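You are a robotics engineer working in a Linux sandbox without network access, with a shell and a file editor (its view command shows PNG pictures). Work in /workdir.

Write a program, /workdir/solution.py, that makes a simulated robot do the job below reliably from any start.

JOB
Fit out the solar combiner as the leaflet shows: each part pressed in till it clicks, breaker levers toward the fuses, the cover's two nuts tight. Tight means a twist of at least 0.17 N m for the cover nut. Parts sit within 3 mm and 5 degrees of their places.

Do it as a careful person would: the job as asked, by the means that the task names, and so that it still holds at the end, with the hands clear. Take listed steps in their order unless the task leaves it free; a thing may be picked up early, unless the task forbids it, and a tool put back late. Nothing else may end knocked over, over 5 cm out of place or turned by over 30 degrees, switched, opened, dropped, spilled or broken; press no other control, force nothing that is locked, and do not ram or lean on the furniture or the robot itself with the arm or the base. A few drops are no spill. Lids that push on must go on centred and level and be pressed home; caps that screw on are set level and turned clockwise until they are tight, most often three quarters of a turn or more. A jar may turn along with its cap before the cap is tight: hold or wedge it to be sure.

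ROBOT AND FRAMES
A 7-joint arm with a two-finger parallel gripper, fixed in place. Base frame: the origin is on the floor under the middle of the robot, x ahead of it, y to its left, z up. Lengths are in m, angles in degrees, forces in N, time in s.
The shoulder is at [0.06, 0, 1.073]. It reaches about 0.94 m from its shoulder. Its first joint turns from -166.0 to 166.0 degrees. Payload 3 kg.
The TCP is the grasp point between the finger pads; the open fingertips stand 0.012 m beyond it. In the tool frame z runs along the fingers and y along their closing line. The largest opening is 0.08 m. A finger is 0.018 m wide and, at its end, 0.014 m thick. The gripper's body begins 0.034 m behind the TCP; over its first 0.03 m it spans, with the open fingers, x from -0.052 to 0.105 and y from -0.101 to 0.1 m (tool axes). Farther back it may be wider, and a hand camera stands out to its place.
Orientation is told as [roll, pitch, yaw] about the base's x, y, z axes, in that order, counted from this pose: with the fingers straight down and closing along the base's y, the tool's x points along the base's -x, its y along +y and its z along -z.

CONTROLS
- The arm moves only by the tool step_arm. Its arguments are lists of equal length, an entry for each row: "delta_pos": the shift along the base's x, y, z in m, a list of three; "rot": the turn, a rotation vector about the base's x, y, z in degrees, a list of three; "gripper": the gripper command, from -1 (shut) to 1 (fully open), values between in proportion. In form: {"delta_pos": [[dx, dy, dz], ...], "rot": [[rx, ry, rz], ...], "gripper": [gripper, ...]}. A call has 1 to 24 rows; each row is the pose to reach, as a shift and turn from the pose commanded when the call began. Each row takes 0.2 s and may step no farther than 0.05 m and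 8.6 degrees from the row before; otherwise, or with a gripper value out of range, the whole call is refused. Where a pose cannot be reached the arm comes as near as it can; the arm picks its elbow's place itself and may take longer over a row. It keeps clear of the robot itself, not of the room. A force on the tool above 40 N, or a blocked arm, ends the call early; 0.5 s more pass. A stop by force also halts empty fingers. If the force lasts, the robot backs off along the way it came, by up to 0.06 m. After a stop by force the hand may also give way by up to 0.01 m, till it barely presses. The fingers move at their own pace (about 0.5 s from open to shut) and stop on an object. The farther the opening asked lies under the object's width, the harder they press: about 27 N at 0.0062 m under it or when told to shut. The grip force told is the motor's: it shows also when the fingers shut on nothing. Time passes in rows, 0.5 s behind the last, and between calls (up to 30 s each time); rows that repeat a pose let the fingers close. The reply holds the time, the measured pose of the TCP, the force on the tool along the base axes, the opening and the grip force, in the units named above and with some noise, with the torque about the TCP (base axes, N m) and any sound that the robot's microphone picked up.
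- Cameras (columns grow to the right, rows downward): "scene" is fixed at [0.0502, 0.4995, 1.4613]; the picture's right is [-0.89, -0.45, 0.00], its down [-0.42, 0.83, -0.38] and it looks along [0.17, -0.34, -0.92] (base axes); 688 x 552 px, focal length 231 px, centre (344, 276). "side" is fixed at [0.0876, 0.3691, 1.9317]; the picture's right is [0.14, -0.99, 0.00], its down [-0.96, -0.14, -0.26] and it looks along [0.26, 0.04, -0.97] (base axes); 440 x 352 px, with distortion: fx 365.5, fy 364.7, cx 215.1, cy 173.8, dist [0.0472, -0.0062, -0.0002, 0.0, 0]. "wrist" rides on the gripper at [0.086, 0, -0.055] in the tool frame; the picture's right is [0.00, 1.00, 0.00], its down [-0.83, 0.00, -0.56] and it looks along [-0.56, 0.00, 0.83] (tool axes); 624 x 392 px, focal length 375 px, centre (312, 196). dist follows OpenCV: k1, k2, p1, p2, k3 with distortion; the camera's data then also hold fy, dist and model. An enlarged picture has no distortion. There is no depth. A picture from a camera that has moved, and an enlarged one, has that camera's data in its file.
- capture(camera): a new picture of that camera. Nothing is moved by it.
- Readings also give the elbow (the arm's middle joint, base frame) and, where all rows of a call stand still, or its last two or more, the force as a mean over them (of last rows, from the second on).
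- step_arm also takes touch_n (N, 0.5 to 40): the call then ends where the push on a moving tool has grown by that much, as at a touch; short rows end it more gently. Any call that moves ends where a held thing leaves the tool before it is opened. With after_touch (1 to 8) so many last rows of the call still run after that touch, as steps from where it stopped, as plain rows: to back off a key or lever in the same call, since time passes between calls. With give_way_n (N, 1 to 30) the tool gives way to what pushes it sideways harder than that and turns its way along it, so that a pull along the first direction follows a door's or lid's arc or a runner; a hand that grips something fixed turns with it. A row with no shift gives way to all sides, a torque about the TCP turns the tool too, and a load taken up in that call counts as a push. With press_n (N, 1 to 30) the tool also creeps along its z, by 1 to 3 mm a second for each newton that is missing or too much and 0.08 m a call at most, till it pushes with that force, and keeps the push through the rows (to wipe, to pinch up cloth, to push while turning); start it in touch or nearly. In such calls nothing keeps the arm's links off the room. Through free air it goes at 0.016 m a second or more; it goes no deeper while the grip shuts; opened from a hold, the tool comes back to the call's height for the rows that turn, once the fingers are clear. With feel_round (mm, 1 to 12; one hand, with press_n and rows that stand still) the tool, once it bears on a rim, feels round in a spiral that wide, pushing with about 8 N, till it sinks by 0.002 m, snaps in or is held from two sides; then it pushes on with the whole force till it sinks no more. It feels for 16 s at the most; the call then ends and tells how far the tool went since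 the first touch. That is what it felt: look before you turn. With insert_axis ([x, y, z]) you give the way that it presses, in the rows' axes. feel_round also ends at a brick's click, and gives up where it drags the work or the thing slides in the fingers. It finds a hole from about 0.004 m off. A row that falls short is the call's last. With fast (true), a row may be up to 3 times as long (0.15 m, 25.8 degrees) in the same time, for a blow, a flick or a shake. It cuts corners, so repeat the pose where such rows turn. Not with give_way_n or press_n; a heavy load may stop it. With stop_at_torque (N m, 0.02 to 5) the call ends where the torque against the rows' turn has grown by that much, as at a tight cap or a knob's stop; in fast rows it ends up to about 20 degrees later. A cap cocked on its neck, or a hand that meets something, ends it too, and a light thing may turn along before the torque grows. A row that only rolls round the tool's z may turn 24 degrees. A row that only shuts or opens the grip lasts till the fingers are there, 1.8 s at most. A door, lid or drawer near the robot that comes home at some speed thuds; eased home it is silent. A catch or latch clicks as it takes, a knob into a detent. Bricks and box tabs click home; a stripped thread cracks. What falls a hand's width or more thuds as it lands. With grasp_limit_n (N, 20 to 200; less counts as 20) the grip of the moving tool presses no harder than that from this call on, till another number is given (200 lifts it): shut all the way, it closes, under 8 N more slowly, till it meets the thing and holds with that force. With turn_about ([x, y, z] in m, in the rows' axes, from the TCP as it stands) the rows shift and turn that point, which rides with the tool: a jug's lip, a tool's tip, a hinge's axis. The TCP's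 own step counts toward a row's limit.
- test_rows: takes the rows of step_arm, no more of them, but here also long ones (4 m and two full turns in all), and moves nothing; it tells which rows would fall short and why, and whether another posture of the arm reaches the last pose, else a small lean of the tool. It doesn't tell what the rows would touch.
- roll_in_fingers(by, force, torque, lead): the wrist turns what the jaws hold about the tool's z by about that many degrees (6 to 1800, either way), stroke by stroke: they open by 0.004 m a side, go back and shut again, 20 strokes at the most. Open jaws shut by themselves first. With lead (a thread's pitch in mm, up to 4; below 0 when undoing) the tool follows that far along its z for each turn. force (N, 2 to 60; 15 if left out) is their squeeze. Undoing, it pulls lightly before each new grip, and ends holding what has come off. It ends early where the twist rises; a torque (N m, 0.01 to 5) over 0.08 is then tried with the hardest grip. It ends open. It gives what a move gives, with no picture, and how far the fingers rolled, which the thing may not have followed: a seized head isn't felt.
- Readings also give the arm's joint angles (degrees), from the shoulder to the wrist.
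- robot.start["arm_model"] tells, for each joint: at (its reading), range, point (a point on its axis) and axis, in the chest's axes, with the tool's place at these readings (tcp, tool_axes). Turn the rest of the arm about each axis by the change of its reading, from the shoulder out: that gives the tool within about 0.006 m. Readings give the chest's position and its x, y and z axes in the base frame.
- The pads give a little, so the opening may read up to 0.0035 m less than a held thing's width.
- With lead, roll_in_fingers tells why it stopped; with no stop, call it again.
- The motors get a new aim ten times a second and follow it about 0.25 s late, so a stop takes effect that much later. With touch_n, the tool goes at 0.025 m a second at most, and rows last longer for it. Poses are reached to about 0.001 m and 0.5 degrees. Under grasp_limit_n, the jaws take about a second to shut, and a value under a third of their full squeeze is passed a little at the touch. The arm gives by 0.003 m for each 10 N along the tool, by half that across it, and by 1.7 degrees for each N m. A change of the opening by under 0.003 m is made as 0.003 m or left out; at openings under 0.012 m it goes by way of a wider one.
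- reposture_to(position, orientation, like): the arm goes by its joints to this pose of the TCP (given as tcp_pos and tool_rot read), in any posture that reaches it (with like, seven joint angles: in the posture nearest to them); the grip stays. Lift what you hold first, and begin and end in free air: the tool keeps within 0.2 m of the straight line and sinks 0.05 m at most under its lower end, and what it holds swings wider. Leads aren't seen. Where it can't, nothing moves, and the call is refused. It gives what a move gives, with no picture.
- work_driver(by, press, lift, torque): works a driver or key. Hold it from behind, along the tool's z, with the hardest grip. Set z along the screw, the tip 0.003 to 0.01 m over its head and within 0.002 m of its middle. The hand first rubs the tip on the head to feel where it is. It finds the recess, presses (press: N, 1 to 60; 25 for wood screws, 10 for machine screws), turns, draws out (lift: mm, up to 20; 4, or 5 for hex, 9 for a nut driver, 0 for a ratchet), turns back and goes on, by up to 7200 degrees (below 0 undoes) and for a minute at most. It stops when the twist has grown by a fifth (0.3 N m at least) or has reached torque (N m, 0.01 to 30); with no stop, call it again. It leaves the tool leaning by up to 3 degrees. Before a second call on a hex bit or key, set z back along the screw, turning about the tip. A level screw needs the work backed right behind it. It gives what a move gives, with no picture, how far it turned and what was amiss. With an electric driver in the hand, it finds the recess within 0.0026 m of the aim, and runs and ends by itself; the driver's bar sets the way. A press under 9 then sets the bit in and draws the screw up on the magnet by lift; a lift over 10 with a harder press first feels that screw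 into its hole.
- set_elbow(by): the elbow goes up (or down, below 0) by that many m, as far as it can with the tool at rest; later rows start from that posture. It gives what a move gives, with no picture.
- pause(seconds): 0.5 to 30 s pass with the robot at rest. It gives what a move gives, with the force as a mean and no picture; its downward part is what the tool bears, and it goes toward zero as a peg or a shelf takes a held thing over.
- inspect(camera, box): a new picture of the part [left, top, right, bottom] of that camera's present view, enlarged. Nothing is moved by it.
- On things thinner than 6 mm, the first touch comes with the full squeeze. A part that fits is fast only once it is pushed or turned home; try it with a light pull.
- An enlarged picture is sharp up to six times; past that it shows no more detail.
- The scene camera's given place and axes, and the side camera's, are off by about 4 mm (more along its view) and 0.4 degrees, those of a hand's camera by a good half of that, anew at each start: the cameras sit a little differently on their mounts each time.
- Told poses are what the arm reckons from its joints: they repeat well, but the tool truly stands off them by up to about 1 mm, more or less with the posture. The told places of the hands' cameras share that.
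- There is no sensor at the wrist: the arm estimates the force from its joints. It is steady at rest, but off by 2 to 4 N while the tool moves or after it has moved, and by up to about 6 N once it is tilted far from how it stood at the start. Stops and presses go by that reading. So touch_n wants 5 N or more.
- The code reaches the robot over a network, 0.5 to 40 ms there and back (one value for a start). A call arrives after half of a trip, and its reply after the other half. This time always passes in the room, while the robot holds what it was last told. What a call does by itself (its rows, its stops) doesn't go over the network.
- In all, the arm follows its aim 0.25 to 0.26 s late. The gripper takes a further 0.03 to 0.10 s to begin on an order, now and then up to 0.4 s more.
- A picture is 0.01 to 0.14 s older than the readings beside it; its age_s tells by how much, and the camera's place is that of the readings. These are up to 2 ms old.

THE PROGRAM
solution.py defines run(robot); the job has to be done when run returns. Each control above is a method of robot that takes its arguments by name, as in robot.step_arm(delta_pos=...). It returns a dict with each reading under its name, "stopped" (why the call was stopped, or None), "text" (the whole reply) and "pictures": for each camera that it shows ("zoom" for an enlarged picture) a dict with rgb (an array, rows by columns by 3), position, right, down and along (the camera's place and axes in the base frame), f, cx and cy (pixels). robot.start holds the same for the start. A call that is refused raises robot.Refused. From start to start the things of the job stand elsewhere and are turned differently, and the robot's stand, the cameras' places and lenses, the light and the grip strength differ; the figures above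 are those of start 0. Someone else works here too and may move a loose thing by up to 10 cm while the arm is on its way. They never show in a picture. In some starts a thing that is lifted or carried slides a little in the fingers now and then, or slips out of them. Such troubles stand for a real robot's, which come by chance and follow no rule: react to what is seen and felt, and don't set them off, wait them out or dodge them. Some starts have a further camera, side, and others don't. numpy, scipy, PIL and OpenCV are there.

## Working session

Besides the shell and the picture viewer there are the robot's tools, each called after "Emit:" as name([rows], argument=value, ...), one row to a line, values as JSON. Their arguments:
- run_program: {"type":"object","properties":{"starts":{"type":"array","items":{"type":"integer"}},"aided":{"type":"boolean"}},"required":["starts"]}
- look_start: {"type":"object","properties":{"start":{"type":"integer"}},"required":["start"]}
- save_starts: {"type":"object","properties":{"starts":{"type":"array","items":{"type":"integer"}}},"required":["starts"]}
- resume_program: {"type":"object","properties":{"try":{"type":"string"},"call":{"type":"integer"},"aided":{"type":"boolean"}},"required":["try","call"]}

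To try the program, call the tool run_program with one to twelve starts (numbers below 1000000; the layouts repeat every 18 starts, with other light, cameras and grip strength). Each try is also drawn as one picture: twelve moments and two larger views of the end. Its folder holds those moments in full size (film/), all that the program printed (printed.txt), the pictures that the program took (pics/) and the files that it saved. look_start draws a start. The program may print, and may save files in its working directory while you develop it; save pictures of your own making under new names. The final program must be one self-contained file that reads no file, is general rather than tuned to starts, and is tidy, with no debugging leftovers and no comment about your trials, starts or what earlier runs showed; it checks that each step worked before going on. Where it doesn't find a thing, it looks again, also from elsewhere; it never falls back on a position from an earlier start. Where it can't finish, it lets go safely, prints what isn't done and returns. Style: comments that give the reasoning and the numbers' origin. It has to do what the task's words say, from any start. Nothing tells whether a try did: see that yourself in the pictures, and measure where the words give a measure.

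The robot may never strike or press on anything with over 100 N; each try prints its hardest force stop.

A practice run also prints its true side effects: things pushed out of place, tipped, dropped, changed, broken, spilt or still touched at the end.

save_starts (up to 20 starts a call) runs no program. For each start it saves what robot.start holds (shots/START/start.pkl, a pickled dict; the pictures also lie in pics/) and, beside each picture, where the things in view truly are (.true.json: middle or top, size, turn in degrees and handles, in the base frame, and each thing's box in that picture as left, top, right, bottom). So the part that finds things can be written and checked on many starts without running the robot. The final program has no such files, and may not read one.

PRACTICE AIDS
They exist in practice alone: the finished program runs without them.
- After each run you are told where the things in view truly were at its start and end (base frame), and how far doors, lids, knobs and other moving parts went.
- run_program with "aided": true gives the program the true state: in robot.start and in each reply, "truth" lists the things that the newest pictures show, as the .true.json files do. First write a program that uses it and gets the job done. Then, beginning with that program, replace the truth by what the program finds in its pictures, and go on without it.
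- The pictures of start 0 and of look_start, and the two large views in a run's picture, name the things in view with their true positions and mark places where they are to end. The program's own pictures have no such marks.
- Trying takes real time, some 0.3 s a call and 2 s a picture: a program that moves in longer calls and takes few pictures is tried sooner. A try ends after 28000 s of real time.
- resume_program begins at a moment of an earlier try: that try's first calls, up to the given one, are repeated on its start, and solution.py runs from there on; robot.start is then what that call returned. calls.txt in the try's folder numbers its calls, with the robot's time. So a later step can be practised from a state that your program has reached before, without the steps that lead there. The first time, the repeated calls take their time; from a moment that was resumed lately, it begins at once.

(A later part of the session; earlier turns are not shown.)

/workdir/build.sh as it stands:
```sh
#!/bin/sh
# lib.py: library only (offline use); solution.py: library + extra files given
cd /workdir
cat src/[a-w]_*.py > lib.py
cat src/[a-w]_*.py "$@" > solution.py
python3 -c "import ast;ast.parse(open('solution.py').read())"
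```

```bash
cd /workdir && cat src/j_job.py src/x_dev.py src/e4.py tr.sh t9.py pv.py fv.py
```

```text
# ---------------------------------------------------------------- the job

IN_HAND = (.4, 0.4, .4, 1.0, 8, 1.0)  # freedom along and about the tool's axes: the pads fix three of the six
BOX_DRIFT = (1.0, 1.0, 0.7, 0.1, 0.1, 0.3)  # the box seems to shift as the arm's error changes with its posture


class Job:
    def __init__(self, robot):
        self.robot, self.arm = robot, Arm(robot)
        self.bench = self.planner = None
        self.held = self.grasp = None

    # ---- moving and looking

    def go(self, goal):
        """Travels through free air."""
        load = self.held and (self.held.kind.bulk, self.grasp.grip)
        why = self.arm.follow(self.planner.path(self.arm.pose, goal, self.arm.opening, load) + [goal])
        distance, angle = apart(self.arm.pose, goal)
        if why or distance > 4 * MM or angle > 2:
            raise Trouble(why or f'the hand stopped {distance / MM:.0f} mm and {angle:.0f} degrees short')

    def look(self, target, distance, prefer=lambda eye: 0.0):
        view = self.planner.viewpoint(np.asarray(target), distance, prefer)
        if view is None:
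            raise Trouble('there is no viewpoint within reach')
        self.go(view)
        return self.arm.picture()

    def find_box(self):
        match, box = max((spot_box(Picture(data)) for data in self.robot.start['pictures'].values()), key=lambda r: r[0])
        self.bench = Bench(box)
        self.planner = Planner(self.arm.chain, self.bench)
        marks = apply(box, [(x, y, FLOOR * MM) for x in both(0.075) for y in (-0.065, 0.058)])
        pictures = []
        for swing in (270, 180, 90):
            self.go(Arm.viewpoint(marks.mean(0), heading(box[:, 0]) + swing, 0.27, 12))
            pictures.append(self.arm.picture(marks, 0.012))
        self.bench.box, self.arm.mount = calibrate(box, pictures)
        return pictures

    def survey_pictures(self):
        pictures, yaw = [], heading(self.bench.box[:, 0]) + 90
        for x, y in ((0.34, -0.06), (0, -0.06), (-0.34, -0.06), (-0.34, 0.12), (0, 0.12), (0.34, 0.12)):
            views = (Arm.viewpoint(apply(self.bench.box, (x, y, 0)), yaw, 0.47, lean) for lean in range(25, -20, -5))
            view = next((view for view in views if self.arm.chain.solve(view) is not None), None)
            if view is not None:
                self.go(view)
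                pictures.append(self.arm.picture())
        return pictures

    def prepare(self):
        close = self.find_box()
        wide = self.survey_pictures()
        self.bench.box, self.arm.mount = calibrate(self.bench.box, close + wide)
        self.bench.leaflet = spot_leaflet(wide, self.bench.box)[1]
        self.bench.update(wide)

    def choose(self, kind):
        """Finds a loose part of this kind and looks at it from close by."""
        for attempt in range(5):
            things = [t for t in self.bench.things if t.kind is kind]
            if not things:
                self.bench.update(self.survey_pictures())
                continue
            thing = max(things, key=lambda t: t.score)
            middle = apply(thing.at, kind.shape.middle)
            prefer = (lambda eye: 0.0) if thing.top_known else functools.partial(end_on, thing)
            picture = self.look(middle, max(0.27, 2.2 * kind.bulk.radius), prefer)
            self.bench.update([picture])
            things = [t for t in self.bench.things if t.kind is kind and t.score > 0.5
                      and np.linalg.norm(apply(t.at, kind.shape.middle) - middle) < 0.04]
            if things:
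                thing = max(things, key=lambda t: t.score)
                if thing.top_known or find_top(thing, self.arm.picture(apply(thing.at, kind.shape.corners))):
                    return thing
        raise Trouble(f'no {kind.name} is to be seen')

    # ---- taking and putting

    def measure_grip(self, picture, reach=3.0, blockers=()):
        """Finds how the held part sits in the fingers."""
        tool, kind = self.arm.pose, self.held.kind
        at, quality = fit(kind.shape, tool @ self.grasp.grip, [picture], IN_HAND, reach, tool[:3, :3], blockers)
        keep('grip', kind, tool @ self.grasp.grip, at)  # dev
        say('grip', round(quality, 2), 'change', brief(inverse(self.grasp.grip) @ inverse(tool) @ at), miss(kind, at))  # dev
        self.grasp.grip = inverse(tool) @ at
        return quality

    def pick(self, thing, grasp):
        arm, kind = self.arm, thing.kind
        arm.opening = grasp.opening
        tool = kind.squared(thing.at) @ inverse(grasp.before)
        self.go(backed_off(tool, HOVER))
        found = self.bench.measure(kind, thing.at, [arm.picture()], thing)
        keep('hover', kind, thing.at, found[0] if found else thing.at)  # dev
        say('hover', found and (round(found[1], 2), brief(inverse(thing.at) @ found[0]), miss(kind, found[0])))  # dev
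        if not found or found[1] < 0.4:
            raise Trouble(f'the {kind.name} is not where it was')
        thing.at = found[0]
        tool = kind.squared(thing.at) @ inverse(grasp.before)
        why = arm.move(backed_off(tool, 0.03), 0.02) or arm.move(tool, 0.01, touch_n=8)
        if why and apart(arm.pose, tool)[0] > 2.5 * MM:
            raise Trouble(f'the fingers met something on the way to the {kind.name}')
        arm.set_opening(0)
        if abs(arm.width - grasp.width + 1.5 * MM) > 3 * MM:
            raise Trouble(f'the fingers missed the {kind.name}')
        self.bench.things.remove(thing)
        self.held, self.grasp = thing, grasp
        why = arm.move(raised(arm.pose, 0.05), 0.015)
        if why:
            raise Trouble(why)
        self.measure_grip(arm.picture())

    def release(self, goal):
        """Opens as far as there is room, and leaves upward."""
        arm, thing = self.arm, self.held
        rated = self.planner.putting(self.grasp, goal, self.planner.obstacles())
        arm.set_opening(rated[1] if rated else self.grasp.width + 3 * MM)
        thing.at, self.held = arm.pose @ self.grasp.grip, None
        arm.move(raised(arm.pose, 0.06), 0.015)
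        return thing

    def set_down(self, goal):
        arm = self.arm
        self.go(self.grasp.tool(raised(goal, 0.03)))
        self.measure_grip(arm.picture())
        why = arm.move(self.grasp.tool(raised(goal, 4 * MM)), 0.015) or arm.move(self.grasp.tool(raised(goal, -1.5 * MM)), 0.002, touch_n=6)
        thing = self.release(goal)
        thing.at = goal
        self.bench.things.append(thing)

    def aim(self, seat, height):
        """Measures part and box in one picture and brings the part to `height` above its seat. Returns the seat's pose."""
        arm, bench = self.arm, self.bench
        picture = arm.picture()
        self.measure_grip(picture)
        blockers = [(self.held.kind.shape, arm.pose @ self.grasp.grip)] + [(t.kind.shape, t.at) for t in bench.fitted]
        box, quality = fit(BOX, bench.box, [picture], BOX_DRIFT, 2.0, bench.box[:3, :3], blockers)
        keep('box', None, bench.box, box)  # dev
        say('box', round(quality, 2), brief(inverse(bench.box) @ box))  # dev
        goal = (box if quality > 0.5 else bench.box) @ seat
        for _ in range(2):
            arm.move(self.grasp.tool(raised(goal, height)), 0.01)
        return goal

    def insert(self, step, goal):
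        arm = self.arm
        seat = min(step.seats, key=lambda seat: apart(self.bench.box @ seat, goal)[1])
        self.go(self.grasp.tool(raised(self.bench.box @ seat, step.entry + 0.025)))
        goal = self.aim(seat, step.entry + 4 * MM)
        goal = self.aim(seat, step.entry + 3 * MM)
        arm.clicked = False
        why = arm.move(self.grasp.tool(raised(goal, step.short - (0 if step.short else 3 * MM))), 0.002, touch_n=8)
        say('down', brief(inverse(goal) @ arm.pose @ self.grasp.grip))  # dev
        if step.kind.name == 'cover nut':
            arm.note(self.robot.roll_in_fingers(by=900, force=15, torque=0.25, lead=1.0))
            say('rolled', brief(inverse(goal) @ arm.pose @ self.grasp.grip))  # dev
        elif not step.short:
            arm.follow([arm.pose] * 5, press_n=25, feel_round=3, insert_axis=[0, 0, -1])
            say('pressed', brief(inverse(goal) @ arm.pose @ self.grasp.grip))  # dev
            self.measure_grip(arm.picture())
            say('seen', brief(inverse(goal) @ arm.pose @ self.grasp.grip))  # dev
            arm.follow([arm.pose])
        thing = self.release(raised(goal, step.short))
        thing.at = self.bench.box @ seat
        self.bench.fitted.append(thing)
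        arm.picture()
        keep('left', thing.kind, thing.at, thing.at)  # dev
        say('left', miss(thing.kind, thing.at))  # dev

    def advance(self, step):
        """Makes one move with a part. Returns whether it is now fitted."""
        thing = self.choose(step.kind)
        say('chose', thing.kind.name, round(thing.score, 2), miss(thing.kind, thing.at))  # dev
        move = self.planner.next_move(thing, step)
        if move is None:
            raise Trouble(f'the {step.kind.name} cannot be reached')
        grasp, goal, seated = move
        say('move', round(lean_of(grasp.tool(thing.at))), round(lean_of(grasp.tool(goal))), grasp.width, seated)  # dev
        self.pick(thing, grasp)
        if seated:
            self.insert(step, goal)
        else:
            self.set_down(goal)
        return seated

    def recover(self):
        arm = self.arm
        place = np.r_[arm.pose[:2, 3], TABLE_Z]
        self.held = None
        arm.set_opening(arm.width + 0.01)
        arm.move(raised(arm.pose, 0.08), 0.02)
        arm.opening = OPEN
        self.bench.update([self.look(place, 0.33)])

    def do(self, step):
        troubles = 0
        for _ in range(10):
            try:
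                if self.advance(step):
                    return
            except Trouble as trouble:
                say('TROUBLE', trouble)  # dev
                troubles += 1
                if troubles > 2:
                    break
                self.recover()


def end_on(thing, eye):
    """Rates a viewpoint by how squarely it sees one of a plug's ends."""
    sight = eye - apply(thing.at, thing.kind.shape.middle)
    return 6 * min(0.6, abs(sight @ thing.at[:3, 2]) / np.linalg.norm(sight))


def find_top(thing, picture):
    """Tells a plug's top by its white print, and turns its pose over if need be. Returns whether an end showed."""
    at, shape = thing.at, thing.kind.shape
    over = pose(shape.middle) @ turn('y', 180) @ pose(-shape.middle)
    if (picture.eye - apply(at, shape.middle)) @ at[:3, 2] < 0:
        at = at @ over
    sight = picture.eye - apply(at, (0, 0, shape.high[2]))
    if sight @ at[:3, 2] < 0.2 * np.linalg.norm(sight):
        return False
    at, _ = fit(shape, at, [picture], reach=1.5)
    points = apply(at, np.array(list(itertools.product(np.linspace(-6, 6, 9), np.linspace(-19, 19, 40), [54]))) * MM)
    if picture.unblocked(points).mean() < 0.9:
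        return False
    rgb = picture.sample(picture.project(points), picture.rgb / picture.grey)
    whiteness = (rgb.min(1) + 4) / (rgb.max(1) + 4)
    spread = np.subtract(*np.percentile(whiteness, (92, 15)))
    say('top', round(float(spread), 2), np.percentile(whiteness, (15, 50, 92)).round(2))  # dev
    thing.at, thing.top_known = at if spread > 0.2 else at @ over, True
    return True


# ---- development wrapper (not in the final program)
import pickle, time
class Rec:
    def __init__(s, robot):
        s.r=robot; s.start=robot.start; s.Refused=robot.Refused; s.pics=[]; s.n=0; s.f=open('trace.txt','w'); s.truth=robot.start.get('truth'); s.last=robot.start
    def __getattr__(s,name):
        def call(**k):
            r=getattr(s.r,name)(**k); s.n+=1
            if r.get('truth'): s.truth=r['truth']
            if r.get('pictures') and name in('capture','inspect'):
                p=dict(next(iter(r['pictures'].values()))); p['rgb']=cv2.imencode('.png',p['rgb'])[1]
                p.update(call=s.n,truth=r.get('truth'),tcp_pos=s.last['tcp_pos'],tool_rot=s.last['tool_rot'],width=s.last['width'],camera=k.get('camera'))
                s.pics.append(p); s.f.write(f'[{s.n}] {name} pic {len(s.pics)-1}\n')
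            elif 'tcp_pos' in r:
                s.last=r
                o={a:b for a,b in k.items() if a not in('delta_pos','rot','gripper')}
                extra=[l for l in r['text'].split('\n') if l.split(':')[0] not in ('t','tcp_pos','tool_rot','ft_force','moment','width','grip_force','joint angles','elbow','chest position','chest axes',"joints allow a turn about the tool's z of")]
                d=(len(k['delta_pos']),np.round(np.array(k['delta_pos'][-1])*1000,1).tolist()) if 'delta_pos' in k else ''
                s.f.write(f"[{s.n}] t{r['t']} {name.replace('step_arm','')} {d} {o or ''} z{r['tcp_pos'][2]} F{r['ft_force']} M{r['moment']} w{r['width']} g{r['grip_force']} {[e for e in extra if not e.startswith('mean force')] or ''} || p{r['tcp_pos']} r{r['tool_rot']} j{np.round(r['joint angles']).astype(int).tolist()}\n")
            else: s.f.write(f"[{s.n}] {name} {r.get('text')}\n")
            s.f.flush(); return r
        return call
    def say(s,*a): s.f.write('## '+' '.join(str(x) for x in a)+'\n'); s.f.flush()
    def save(s,**k): pickle.dump(dict(pics=s.pics,fits=FITS,**k),open('log.pkl','wb'))

REC=None
NM={'blue string fuse':'blue fuse','yellow string fuse':'yellow fuse','circuit breaker':'breaker','red surge plug':'red plug','green surge plug':'green plug'}
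def say(*a):
    if REC: REC.say(*a)
def brief(p): return str((p[:3,3]*1000).round(1).tolist())+str(Rotation.from_matrix(p[:3,:3]).as_rotvec(degrees=True).round(1).tolist())
def miss(kind,at):
    T=[t for t in (REC.truth or []) if NM.get(t['name'],t['name'])==kind.name]
    if not T: return ''
    c=apply(at,kind.bulk.middle); t=min(T,key=lambda t:np.linalg.norm(c-t['centre']))
    return 'true-est '+str(((np.array(t['centre'])-c)@REC.job.bench.box[:3,:3]*1000).round(1).tolist())+f" z {t['centre'][2]} yaw {t.get('yaw')}"
FITS=[]
def keep(what,kind,before,after):
    if REC: FITS.append(dict(what=what,kind=kind and kind.name,before=before,after=after,pic=len(REC.pics)-1))
import traceback
def run(robot):
    global REC
    REC=robot=Rec(robot); job=REC.job=Job(robot); t0=time.time()
    try:
        job.prepare(); say('box',brief(job.bench.box),brief(job.arm.mount),[(t.kind.name,round(t.score,2)) for t in job.bench.things])
        for k in WHICH:
            say('=====',k,STEPS[k].kind.name,round(time.time()-t0))
            job.do(STEPS[k])
    except Exception: say(traceback.format_exc()); print(traceback.format_exc()[-300:])
    robot.save(box=job.bench.box,mount=job.arm.mount)
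WHICH=range(15)
#!/bin/sh
# tr.sh RUN : compact trace
f=runs/$1/trace.txt
sed -n '/=====/,$p' $f | grep -E "^## |stopped|heard|press|feel|roll" | sed "s/ ||.*//; s/, /,/g; s/-0\.0\b/0/g; s/\b0\.0\b/0/g; s/## //; s/; the commanded pose[^\"']*\(row's line,as far along as the tool got\)\?//; s/s line,as far along as the tool got//; s/the force on the tool changed by as much as was asked/TOUCH/; s/it sank and bears again,or is held from two sides/SANK/; s/the tool went since the first touch/went/; s/stopped in row/row/; s/,'feel_round': \([0-9]*\),'insert_axis': \[0,0,-1\]/ feel\1/; s/ M\[[^]]*\]//; s/true-est/T/" | cut -c1-${2:-250}
# offline planning over all layouts with true poses
from t4 import *
import os
def bench_from_truth(s):
    D=survey(s); box,mount,g=cal[s]
    P=[Picture(p,mount,g,[(fingers(p['width']),toolof(p))]) for p in D['pics']]
    B=Bench(box); B.leaflet=spot_leaflet(P[3:],box)[1]
    T=truth(s)
    F=[t for t in T if 'string' in t['name']]
    for t in T:
        n=NM.get(t['name'],t['name'])
        if n not in KINDS or n=='fuse board': continue
        K=KINDS[n]; rest=K.rests[0][0]; c=np.array(t['centre']); z=TABLE_Z+(.008 if 'string' in t['name'] else 0)
        if 'plug' in n or 'comb' in n:
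            best=max(((B.measure(K,K.resting(rest,(*c[:2],z),t['yaw']+d),P[3:]) or (None,0),d) for d in (0,90,180,270)),key=lambda r:r[0][1])
            at=K.resting(rest,(*c[:2],z),t['yaw']+best[1]+(180*FLIP if 'plug' in n else 0))
        else: at=K.resting(rest,(*c[:2],z),t['yaw'])
        B.things.append(Thing(K,at,.8))
    c=np.mean([t['centre'] for t in F],0)+turn('z',F[0]['yaw'])[:3,0]*.025
    B.things.append(Thing(KINDS['fuse board'],pose((*c[:2],TABLE_Z))@turn('z',F[0]['yaw']),.8))
    return B
FLIP=int(sys.argv[1])
for s in map(int,sys.argv[2:]):
    B=bench_from_truth(s); PL=Planner(Chain(start(s)),B); out=[]; t0=time.time()
    for st in STEPS:
        c=[t for t in B.things if t.kind is st.kind]
        if not c: out.append(st.kind.name+' none'); continue
        th=c[0]; txt=st.kind.name.split()[-1][:4]+':'; t1=time.time()
        for k in range(4):
            mv=PL.next_move(th,st)
            if not mv: txt+='FAIL'; break
            g,goal,last=mv; txt+=f'{"s" if apart(g.grip,g.before)[1]>1 else ""}{round(lean_of(g.tool(th.at)))}>{round(lean_of(g.tool(goal)))},'
            th.at=goal
            if last: break
        if time.time()-t1>8: txt+=f'({time.time()-t1:.0f}s)'
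        if os.environ.get('V'): print(txt,flush=True)
        B.things.remove(th); th.at=B.box@st.seats[0]; B.fitted.append(th)
        if not txt.endswith(':0>0,'): out.append(txt)
    print(s,f'{time.time()-t0:.0f}s',' '.join(out),flush=True)
# pv.py RUN i j k ... -> v/p.png montage of the run's pictures
import sys,numpy as np,cv2
from ds import loadrun
D=loadrun(sys.argv[1]); ims=[]
for a in sys.argv[2:]:
    im=D['pics'][int(a)]['rgb'][...,::-1].copy(); im=cv2.resize(im,(624,392)); cv2.putText(im,a,(5,20),0,.7,(0,255,255),2); ims.append(im)
n=2 if len(ims)<=4 else 3
while len(ims)%n and len(ims)>1: ims.append(ims[0]*0)
cv2.imwrite('v/p.png',np.vstack([np.hstack(ims[k:k+n]) for k in range(0,len(ims),n)]))
# fv.py RUN [list | fit indices...] : overlays of logged fits (green = after, red = before)
import sys
from t4 import *
def fitpic(D,f):
    p=D['pics'][f['pic']]; return Picture(p,D['mount'],None,[(fingers(p['width']),toolof(p))])
def overlay(P,sh,ats,size=(620,400),gamma=.7):
    pts=[P.project(apply(at,sh.point[sh.edges(at,P.eye)])) for at in ats]; a=np.vstack(pts); a=a[P.shows(a,-10)]
    lo,hi=a.min(0)-12,a.max(0)+12; k=min(size[0]/(hi-lo)[0],size[1]/(hi-lo)[1]); c=(lo+hi)/2
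    M=np.array([[k,0,size[0]/2-k*c[0]],[0,k,size[1]/2-k*c[1]]])
    im=cv2.warpAffine((255*(P.rgb[...,::-1].clip(0,255)/255)**gamma).astype(np.uint8),M,size,flags=cv2.INTER_CUBIC)
    for q,col in zip(pts,[(0,255,0),(255,0,255)]):
        for x,y in q*k+M[:,2]: cv2.circle(im,(round(x),round(y)),1,col,-1)
    return im
def sheet(ims,n=3):
    while len(ims)%n and len(ims)>n: ims.append(ims[0]*0)
    cv2.imwrite('v/p.png',np.vstack([np.hstack(ims[k:k+n]) for k in range(0,len(ims),n)]))
if __name__=='__main__':
    D=loadrun(sys.argv[1])
    if len(sys.argv)==2: print(' '.join(f"{i}:{f['what'][0]}{(f['kind'] or '')[-4:]}" for i,f in enumerate(D['fits']) if f['what']!='box'))
    else:
        ims=[]
        for i in map(int,sys.argv[2:]):
            f=D['fits'][i]; im=overlay(fitpic(D,f),KINDS[f['kind']].shape if f['kind'] else BOX,[f['after']]); cv2.putText(im,str(i),(5,20),0,.7,(0,255,255),2); ims.append(im)
        sheet(ims)
```

```bash
cd /workdir && ls runs | tail -8; ls runs/010_start2; sh tr.sh 010_start2 200 | tail -90; nproc; free -g
```

```text
008_start14
008_start15
008_start16
008_start17
008_start9
009_start0
010_start0
010_start2
calls.txt
film
film.png
log.pkl
pics
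printed.txt
solution.py
trace.txt
move 0 0 0.0143 True
hover (0.8,'[0.6,-0.8,-0.2][0.3,0,0]','T [-0.2,-0.2,0.5] z 0.755 yaw -43.0')
grip 0.67 change [0,-0.1,0.1][-0.5,0,0.1] T [-0.1,-0.9,-0.3] z 0.804 yaw -42.0
grip 0.78 change [-0.1,0.1,-0.1][1.4,0,0] T [-0.4,0,0.2] z 0.808 yaw -45.0
box 0.91 [-0.1,0.3,0][0,0,0.1]
grip 0.79 change [0.2,-0.2,-0.1][1.1,0,-0.2] T [0.4,-0.3,0.2] z 0.787 yaw -45.0
box 0.89 [-0.4,0.4,0][0,0,0]
[326] t537.0  (11,[0.5,-0.2,-21.7]) {'touch_n': 8} z0.7809 F[1.0,-2.5,0.2] w0.0125 g41.9 ["row 10: TOUCH"]
down [0.1,-0.6,5.1][-0.1,0.1,-0.1]
[327] t541.9  (5,[0,0,0]) {'press_n': 25 feel3} z0.7758 F[0.3,-0.4,2.4] w0.0125 g42.2 ['went: [-0.0003,-0.0002,-0.005]','heard: snap','row 5: SANK']
pressed [0.3,-0.1,0][0.3,0.2,0.1]
grip 0.73 change [-0.2,-0.1,0.1][-0.2,0,-0.3] T [0.4,-0.1,0.2] z 0.767 yaw -45.0
seen [0.1,-0.1,0.1][0.1,0.2,-0.2]
left T [-0.1,0.4,0.4] z 0.767 yaw -45.0
===== 10 blue fuse 281
chose blue fuse 0.73 T [-0.3,-0.2,-0.3] z 0.755 yaw -43.0
move 0 0 0.0143 True
hover (0.76,'[0.3,-0.2,-0.5][0.3,0,0.1]','T [0,-0.3,0.2] z 0.755 yaw -43.0')
grip 0.73 change [0,-0.4,0.3][0.7,0,0.3] T [-0.3,-0.7,0] z 0.804 yaw -43.0
grip 0.86 change [-0.3,-0.2,-0.3][1.6,0,-0.1] T [-0.2,-1.0,0.3] z 0.808 yaw -45.0
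box 0.87 [0,-0.1,-0.1][0,0,0]
grip 0.88 change [0,-0.3,0.1][-0.2,0,-0.3] T [-0.3,-0.6,0.2] z 0.787 yaw -45.0
box 0.88 [-0.1,0,0.2][0,0,0]
[350] t568.8  (11,[0.4,0.9,-21.7]) {'touch_n': 8} z0.7784 F[-0.9,0.5,-0.8] w0.0127 g41.6 ["row 10: TOUCH"]
down [-0.1,-1.0,3.5][-0.2,0,-0.1]
[351] t572.0  (5,[0,0,0]) {'press_n': 25 feel3} z0.7744 F[0.1,-0.8,2.5] w0.0127 g41.7 ['went: [0.0002,0.0002,-0.0035]','heard: snap','row 5: SANK']
pressed [-0.2,-0.9,-0.5][1.5,0,0]
grip 0.82 change [0.3,-0.1,0.1][-0.1,0,0] T [-0.6,-0.7,0.6] z 0.767 yaw -45.0
seen [0.1,-1.1,-0.5][1.5,0,-0.1]
left T [-1.0,0.4,0.4] z 0.767 yaw -45.0
===== 11 fuse guard 292
chose fuse guard 0.75 T [-0.6,-0.8,0.6] z 0.766 yaw 9.0
move 1 0 0.049 True
hover (0.76,'[-0.2,0.4,0.8][-0.3,0.2,0.1]','T [0,-1.0,-0.2] z 0.766 yaw 9.0')
grip 0.78 change [0.2,-1.1,0.3][-1.1,-0.2,-0.5] T [0.4,-0.2,-0.2] z 0.816 yaw 9.0
grip 0.75 change [0,0.4,0.1][2.2,0,0.1] T [0.6,-0.4,-0.1] z 0.828 yaw -45.0
box 0 [0,0,0][0,0,0]
grip 0.8 change [0,-0.2,0.1][0,0,0] T [-0.3,-0.2,-0.8] z 0.805 yaw -45.0
box 0 [0,0,0][0,0,0]
[373] t599.0  (18,[0.4,0,-34.3]) {'touch_n': 8} z0.7946 F[-2.4,-0.4,1.9] w0.0494 g41.5 ["row 18: TOUCH"]
down [-0.2,0.7,-0.2][0.4,-0.1,0]
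[374] t605.8  (5,[0,0,0]) {'press_n': 25 feel3} z0.7931 F[-0.5,-0.3,2.5] w0.0494 g41.7 ['went: [-0.001,-0.0005,-0.0012]','heard: snap','row 5: SANK']
pressed [-0.3,0.2,-1.7][1.0,-0.1,-0.3]
grip 0.61 change [0,-0.2,0.1][-1.3,0.3,-0.5] T [-0.1,-0.4,-0.7] z 0.772 yaw -45.0
seen [-0.3,0,-1.6][-0.3,0.2,-0.8]
left T [-0.3,-0.3,-2.3] z 0.772 yaw -45.0
===== 12 clear cover 306
chose clear cover 0.67 T [-0.6,0.4,0.1] z 0.787 yaw 54.0
move 1 0 0.03 True
hover (0.85,'[2.0,-0.7,-0.1][-0.9,-1.3,0.2]','T [-0.4,-0.5,0.3] z 0.787 yaw 54.0')
grip 0.71 change [-0.5,0,-0.2][0,-0.1,0] T [-0.4,-0.3,0.8] z 0.837 yaw 54.0
grip 0.73 change [0.4,-0.1,-0.1][0.1,-0.4,0.2] T [0.5,0,0.3] z 0.849 yaw 135.0
box 0 [0,0,0][0,0,0]
grip 0.74 change [-1.3,0,0][0,0.8,0] T [-0.3,-0.5,0.6] z 0.827 yaw 135.0
box 0 [0,0,0][0,0,0]
[396] t631.2  (9,[0.2,0,-17.7]) {'touch_n': 8} z0.8554 F[-0.3,0.1,-2.2] w0.0299 g42.3 ["row 9: TOUCH"]
down [-0.4,-0.4,2.7][-0.2,0.2,0]
[397] t648.1  (5,[0,0,0]) {'press_n': 25 feel3} z0.8549 F[-4.1,-1.2,6.8] w0.0299 g42.3 ['went: [-0.0001,0.0007,-0.0003]']
pressed [0.4,-0.4,2.2][0.3,0.2,-0.2]
grip 0.73 change [-1.7,-0.1,0][-0.2,1.0,-0.1] T [-0.6,-0.5,1.3] z 0.814 yaw 135.0
seen [-1.3,-0.5,2.2][0.1,1.3,-0.3]
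left T [-0.3,0.1,3.4] z 0.814 yaw 135.0
===== 13 cover nut 326
chose cover nut 0.79 T [-0.4,-0.2,0] z 0.752 yaw -150.0
move 0 0 0.022 True
hover (0.71,'[0.4,0.4,-0.3][0.8,-1.3,22.3]','T [-0.6,-0.4,0.4] z 0.752 yaw -150.0')
grip 0.72 change [0.6,0.7,0.3][2.4,-1.3,0] T [-0.2,-0.5,-0.3] z 0.802 yaw -150.0
grip 0.82 change [-0.3,-0.6,0][-2.8,1.9,0] T [0.3,0.3,0] z 0.885 yaw -60.0
box 0 [0,0,0][0,0,0]
grip 0.83 change [0,0.1,0][0.1,0.1,0] T [0.1,-0.2,-0.2] z 0.863 yaw -59.0
box 0 [0,0,0][0,0,0]
[419] t673.0  (8,[0.3,-1.1,-14.2]) {'touch_n': 8} z0.8665 F[-0.7,-0.6,0.1] w0.0205 g42.1 ["row 4: TOUCH"]
down [0.3,0.2,8.4][0.3,0.2,-0.1]
[420] t723.7 roll_in_fingers  {'by': 900,'force': 15,'torque': 0.25,'lead': 1.0} z0.8633 F[-1.1,1.3,-0.9] w0.0328 g0.1 ['fingers rolled: 900.0','strokes: 6']
rolled [0.5,0.3,5.2][-1.7,-0.2,179.1]
left T [-0.5,0.1,4.7] z 0.855 yaw 119.0
===== 14 cover nut 350
chose cover nut 0.78 T [-0.9,-0.5,0] z 0.752 yaw -36.0
move -1 0 0.022 True
hover (0.73,'[0.1,-0.5,-0.1][-0.9,-0.6,-10.2]','T [-0.8,-0.3,0.2] z 0.752 yaw -36.0')
grip 0.71 change [-0.3,1.0,0.5][2.2,1.3,0] T [-0.2,-1.2,0.3] z 0.802 yaw -36.0
grip 0.72 change [-0.3,-0.1,0.1][-0.2,0.2,0] T [-0.6,0.3,0] z 0.885 yaw -134.0
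box 0 [0,0,0][0,0,0]
grip 0.73 change [-0.1,0,0][0.2,0.1,0] T [-0.7,-0.5,0.6] z 0.864 yaw -134.0
box 0 [0,0,0][0,0,0]
[440] t746.6  (8,[0,0.1,-15.1]) {'touch_n': 8} z0.8654 F[0.8,-0.3,-0.3] w0.0208 g42.1 ["row 4: TOUCH"]
down [0,0.2,7.7][0.1,0,-0.1]
[441] t805.4 roll_in_fingers  {'by': 900,'force': 15,'torque': 0.25,'lead': 1.0} z0.8641 F[0.1,0.1,0.2] w0.0341 g0.1 ['fingers rolled: 900.0','strokes: 6']
rolled [-0.5,0.3,6.4][-0.7,0.7,-0.7]
left T [-0.1,0,4.7] z 0.855 yaw 39.0
2
               total        used        free      shared  buff/cache   available
Mem:               3           0           3           0           0           3
Swap:              0           0           0
```

View /workdir/start0/pics/000_scene.png

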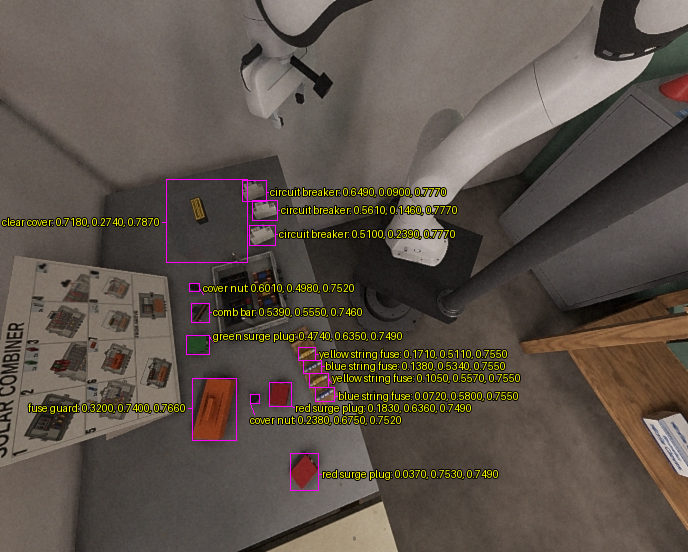

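```bash
cd /workdir && sh tr.sh 010_start2 230 | grep -E "=====|touch_n|press_n|down|pressed|left|TROUBLE|move" | head -80; cat t11.py; cat t16.py; sed -n 1,30p t4.py; cat ds.py truth.py
```

```text
===== 0 red plug 29
move 0 0 0.045 False
[33] t78.2  (3,[0.5,-0.7,-5.5]) {'touch_n': 6} z0.756 F[0,-2.0,1.3] w0.0442 g41.9 ["row 3: TOUCH"]
TROUBLE the red plug cannot be reached
move 0 0 0.045 False
[56] t129.3  (3,[0.6,-0.6,-5.8]) {'touch_n': 6} z0.7561 F[-0.6,1.4,1.7] w0.0442 g41.5 ["row 2: TOUCH"]
move -31 60 0.045 False
move -1 0 0.018000000000000002 True
[92] t181.8  (10,[0.1,0.1,-18.4]) {'touch_n': 8} z0.8091 F[-1.0,-0.4,-0.8] w0.0174 g42.0 ["row 7: TOUCH"]
down [0.3,0.6,6.3][0.2,0.1,0.1]
[93] t189.8  (5,[0,0,0]) {'press_n': 25 feel3} z0.8032 F[-2.0,-0.9,2.1] w0.0174 g41.9 ['went: [0.0002,-0.0017,-0.0051]','heard: snap','row 5: SANK']
pressed [0.1,0.3,0.4][1.1,1.7,0.7]
left T [0.3,-0.3,0.4] z 0.784 yaw 136.0
===== 1 green plug 114
move 53 -40 0.045 False
move 1 0 0.045 True
[135] t250.3  (9,[-0.1,0.4,-17.8]) {'touch_n': 8} z0.8106 F[-1.2,2.9,1.9] w0.0445 g42.3 ["row 5: TOUCH"]
down [0.6,-0.2,9.6][0.2,0,0.2]
[136] t253.8  (5,[0,0,0]) {'press_n': 25 feel3} z0.8011 F[-0.3,-1.6,3.7] w0.0445 g42.1 ['went: [-0.0006,0.0003,-0.0081]','heard: snap','row 5: SANK']
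pressed [0.6,-0.1,0.1][0,0.9,0]
left T [-0.7,0.4,-0.6] z 0.783 yaw -45.0
===== 2 red plug 142
TROUBLE the red plug cannot be reached
TROUBLE the red plug cannot be reached
TROUBLE the red plug cannot be reached
===== 3 breaker 180
move 0 0 0.045 True
down [-0.6,0.2,0.6][0,0,-0.4]
[173] t330.6  (5,[0,0,0]) {'press_n': 25 feel3} z0.8181 F[1.5,1.0,0.5] w0.0447 g42.3 ['went: [0.0001,-0.0016,-0.0011]','heard: snap','row 5: SANK']
pressed [0.3,1.0,-0.3][1.6,0.2,-0.1]
left T [-0.2,-0.4,-0.6] z 0.793 yaw -45.0
===== 4 breaker 196
move 0 0 0.045 True
[195] t358.5  (9,[0.4,0.2,-17.3]) {'touch_n': 8} z0.8253 F[0,0.7,1.6] w0.0447 g42.0 ["row 7: TOUCH"]
down [-0.9,0,7.0][0,0,0.1]
[196] t360.9  (5,[0,0,0]) {'press_n': 25 feel3} z0.8175 F[-0.4,-0.3,1.3] w0.0447 g42.4 ['went: [0.0003,-0.0015,-0.0073]','heard: snap','row 5: SANK']
pressed [-0.6,-0.1,-0.8][0.4,0.8,-0.7]
left T [-0.5,-0.4,-0.6] z 0.793 yaw -45.0
===== 5 breaker 209
move 0 0 0.045 True
[218] t386.9  (10,[-0.4,-0.5,-18.0]) {'touch_n': 8} z0.8191 F[-2.0,0.4,1.2] w0.0447 g41.4 ["row 10: TOUCH"]
down [-0.9,0.1,0.8][0,0.2,-0.1]
[219] t393.9  (5,[0,0,0]) {'press_n': 25 feel3} z0.8175 F[2.1,1.1,0] w0.0447 g42.1 ['went: [0.0001,-0.001,-0.0011]','heard: snap','row 5: SANK']
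pressed [0.1,1.2,-0.8][1.4,0.3,-0.1]
left T [-0.8,-0.4,-0.6] z 0.793 yaw -45.0
===== 6 comb bar 223
move 1 0 0.0195 False
move 50 -40 0.058 True
down [0.2,0.5,6.2][0.1,0.1,0.1]
left T [-0.5,-0.3,0.1] z 0.814 yaw -45.0
===== 7 blue fuse 242
move 0 0 0.0143 True
[280] t479.1  (11,[-0.6,0.5,-21.8]) {'touch_n': 8} z0.7819 F[1.0,-2.3,0.6] w0.0125 g42.1 ["row 8: TOUCH"]
down [0.1,0.2,6.2][-0.2,0.2,0.1]
[281] t482.4  (5,[0,0,0]) {'press_n': 25 feel3} z0.7754 F[-1.0,-2.1,1.9] w0.0125 g41.9 ['went: [0.0001,0.0001,-0.0047]','heard: snap','row 5: SANK']
pressed [0.4,0.1,-0.3][-0.3,0,-0.1]
left T [-0.4,-0.2,0.4] z 0.767 yaw 135.0
===== 8 yellow fuse 256
move 0 0 0.0143 True
[303] t507.0  (11,[-0.4,0.3,-21.6]) {'touch_n': 8} z0.7829 F[0.2,-1.8,1.1] w0.0125 g43.0 ["row 7: TOUCH"]
down [-0.1,0.3,6.8][-0.4,0,-0.1]
[304] t513.4  (5,[0,0,0]) {'press_n': 25 feel3} z0.7746 F[-1.5,-1.7,2.6] w0.0127 g42.1 ['went: [0.0001,-0.0001,-0.0056]','heard: snap','row 5: SANK']
pressed [-0.2,0.3,-1.5][1.9,0.2,-0.1]
left T [-0.6,0.4,0.4] z 0.767 yaw -45.0
===== 9 yellow fuse 269
move 0 0 0.0143 True
[326] t537.0  (11,[0.5,-0.2,-21.7]) {'touch_n': 8} z0.7809 F[1.0,-2.5,0.2] w0.0125 g41.9 ["row 10: TOUCH"]
down [0.1,-0.6,5.1][-0.1,0.1,-0.1]
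[327] t541.9  (5,[0,0,0]) {'press_n': 25 feel3} z0.7758 F[0.3,-0.4,2.4] w0.0125 g42.2 ['went: [-0.0003,-0.0002,-0.005]','heard: snap','row 5: SANK']
pressed [0.3,-0.1,0][0.3,0.2,0.1]
left T [-0.1,0.4,0.4] z 0.767 yaw -45.0
===== 10 blue fuse 281
move 0 0 0.0143 True
[350] t568.8  (11,[0.4,0.9,-21.7]) {'touch_n': 8} z0.7784 F[-0.9,0.5,-0.8] w0.0127 g41.6 ["row 10: TOUCH"]
down [-0.1,-1.0,3.5][-0.2,0,-0.1]
[351] t572.0  (5,[0,0,0]) {'press_n': 25 feel3} z0.7744 F[0.1,-0.8,2.5] w0.0127 g41.7 ['went: [0.0002,0.0002,-0.0035]','heard: snap','row 5: SANK']
pressed [-0.2,-0.9,-0.5][1.5,0,0]
left T [-1.0,0.4,0.4] z 0.767 yaw -45.0
===== 11 fuse guard 292
move 1 0 0.049 True
import sys; a=sys.argv[1:]; sys.argv=['x',a[0]]
exec(open('t9.py').read())
s=int(a[1]); B=bench_from_truth(s)
PL=Planner(Chain(start(s)),B); C=PL.chain
th=max((t for t in B.things if t.kind.name==a[2]),key=lambda t:np.linalg.norm(t.at[:2,3]-C.shoulder[:2]))
print('box yaw',heading(B.box[:,0]),'bearing',C.bearing(th.at),'shoulder',C.shoulder, np.linalg.norm(apply(th.at,th.kind.shape.middle)[:2]-C.shoulder[:2]))
ob=PL.obstacles(th); names=['box','leaf','walls']+[t.kind.name for t in B.things if t is not th]+['col']
for line,width,point in th.kind.holds:
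    l=th.at[:3,:3]@line; p=apply(th.at,point)
    if abs(l[2])>.3: continue
    for side in (90,-90):
        out=[]
        for lean in (-40,-30,-20,-10,0,10,20,30,40,50):
            tool=raised(tool_pose(p,heading(l)+side,lean)@shift(z=-PAD_MIDDLE),.004)
            j=C.solve(tool); r=[min(gap(BODY,tool,*o),gap(fingers(width+.008),tool,*o)+.003) for o in ob]; k=np.argmin(r)
            out.append(f"{lean}:{'--' if j is None else round(j[3])}/{r[k]*1000:.0f}{names[k][:1]}")
        print(width,point[2],round(wrap(heading(l)+side-C.bearing(th.at))),' '.join(out))
print(C.low,C.high)
from scipy.optimize import least_squares
def ik(goal,spare=2):
    best=[]
    rng=np.random.default_rng(0)
    for k in range(12):
        j0=np.array([C.bearing(goal),50,rng.uniform(-80,80),50,rng.uniform(-100,100),60,rng.choice([-190,100,0])]); j0=np.clip(j0,C.low+spare+1,C.high-spare-1)
        f=lambda j:(lambda n:np.r_[goal[:3,3]-n[:3,3],.3*np.radians(turn_between(n,goal))])(C.forward(j)[0])
        r=least_squares(f,j0,bounds=(C.low+spare,C.high-spare),max_nfev=60)
        best.append((round(np.linalg.norm(r.fun)*1000,1),r.x.round().tolist()))
    return sorted(best)[:3]
line,width,point=th.kind.holds[0]; l=th.at[:3,:3]@line; p=apply(th.at,point)
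for lean in (30,35,40,50):
    tool=raised(tool_pose(p,heading(l)-90,lean)@shift(z=-PAD_MIDDLE),.004); print(lean,ik(tool))
import sys; a=sys.argv[1:]; sys.argv=['x','0']
exec(open('t9.py').read())
# plan view of every layout in the box frame
ims=[]
for s in range(18):
    B=bench_from_truth(s); C=Chain(start(s)); im=np.full((400,620,3),255,np.uint8); I=inverse(B.box)
    f=lambda p:np.round(np.c_[310+p[:,0]*550,190-p[:,1]*550]).astype(np.int32)
    for sh,at,col in [(BOX,B.box,(200,200,200)),(Shape([block(both(210),(0,150),(-6,0))]),B.leaflet,(200,230,250))]+[(t.kind.bulk,t.at,{'r':(0,0,255),'g':(0,160,0),'b':(255,100,0),'y':(0,200,220),'c':(0,0,0),'f':(0,140,255)}[t.kind.name[0]]) for t in B.things]:
        for c in sh.solids: cv2.polylines(im,[cv2.convexHull(f(apply(I@at,c)))],True,col,1)
    c=f(apply(I,[C.shoulder]))[0]
    for r in (.5,.8): cv2.circle(im,tuple(map(int,c)),int(r*550),(180,120,180),1)
    cv2.line(im,(0,311),(620,311),(0,0,0),1); cv2.putText(im,str(s),(5,25),0,.9,(0,0,0),2); ims.append(im[:350])
cv2.imwrite('v/p.png',np.vstack([np.hstack(ims[k:k+3]) for k in range(0,18,3)]))
import sys,time,lib
from lib import *
from ds import *; from truth import *
cal=pickle.load(open('cal.pkl','rb'))
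NM={'blue string fuse':'blue fuse','yellow string fuse':'yellow fuse','circuit breaker':'breaker','red surge plug':'red plug','green surge plug':'green plug'}
def toolof(p): return pose(p['tcp_pos'],Rotation.from_euler('xyz',p['tool_rot'],degrees=True).as_matrix())@FINGERS_DOWN
def draw(P,things):
    im=P.rgb[...,::-1].clip(0,255).astype(np.uint8).copy()
    for sh,at in things:
        if sh.point is None or sh is BOX: pts=apply(at,sh.corners)
        else: pts=apply(at,sh.point[sh.edges(at,P.eye)])
        for x,y in P.project(pts).round().astype(int):
            if 0<=x<im.shape[1] and 0<=y<im.shape[0]: im[y,x]=(0,255,0)
    return im
def compare(B,T):
    out=[];used=set()
    if not any(t['name']=='fuse board' for t in T):
        F=[t for t in T if 'string' in t['name']]
        if len(F)==4: T=T+[dict(name='fuse board',centre=np.mean([t['centre'] for t in F],0)+turn('z',F[0]['yaw'])[:3,0]*.025)]
    for t in T:
        n=NM.get(t['name'],t['name'])
        if n not in KINDS: continue
        c=[(np.linalg.norm(apply(th.at,th.kind.bulk.middle)[:2]-t['centre'][:2]),i) for i,th in enumerate(B.things) if th.kind.name==n]
        if not c or min(c)[0]>0.01: out.append(f'MISS {n} {(apply(inverse(B.box),t["centre"])[:2]*1000).round()}'); continue
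        d,i=min(c); used.add(i); SC.setdefault(n,[]).append((B.things[i].score,d*1000))
    for i,th in enumerate(B.things):
        if i not in used and th.score>.42 and th.kind.name!='fuse board': out.append(f'EXTRA {th.kind.name} {th.score:.2f} {(apply(inverse(B.box),th.at[:3,3])[:2]*1000).round()}')
    return out
SC={};QC={}
if __name__=='__main__':
import pickle,glob,cv2,numpy as np
def loadrun(pat):
    D=pickle.load(open(sorted(glob.glob(f'runs/{pat}/log.pkl'))[-1],'rb'))
    for p in D['pics']: p['rgb']=cv2.imdecode(p['rgb'],1)
    return D
def survey(s): return loadrun(f'00[78]_start{s}')
import json,glob,pickle
def truth(s):
    T={}
    for f in glob.glob(f'shots/{s}/pics/*.true.json'):
        for t in json.load(open(f))['things']: T[(t['name'],tuple(t['centre']))]=t
    return [t for k,t in sorted(T.items())]
def start(s): return pickle.load(open(f'shots/{s}/start.pkl','rb'))
```

```bash
cd /workdir && ./build.sh && timeout 500 python3 t16.py && echo ok
```

```text
ok
```

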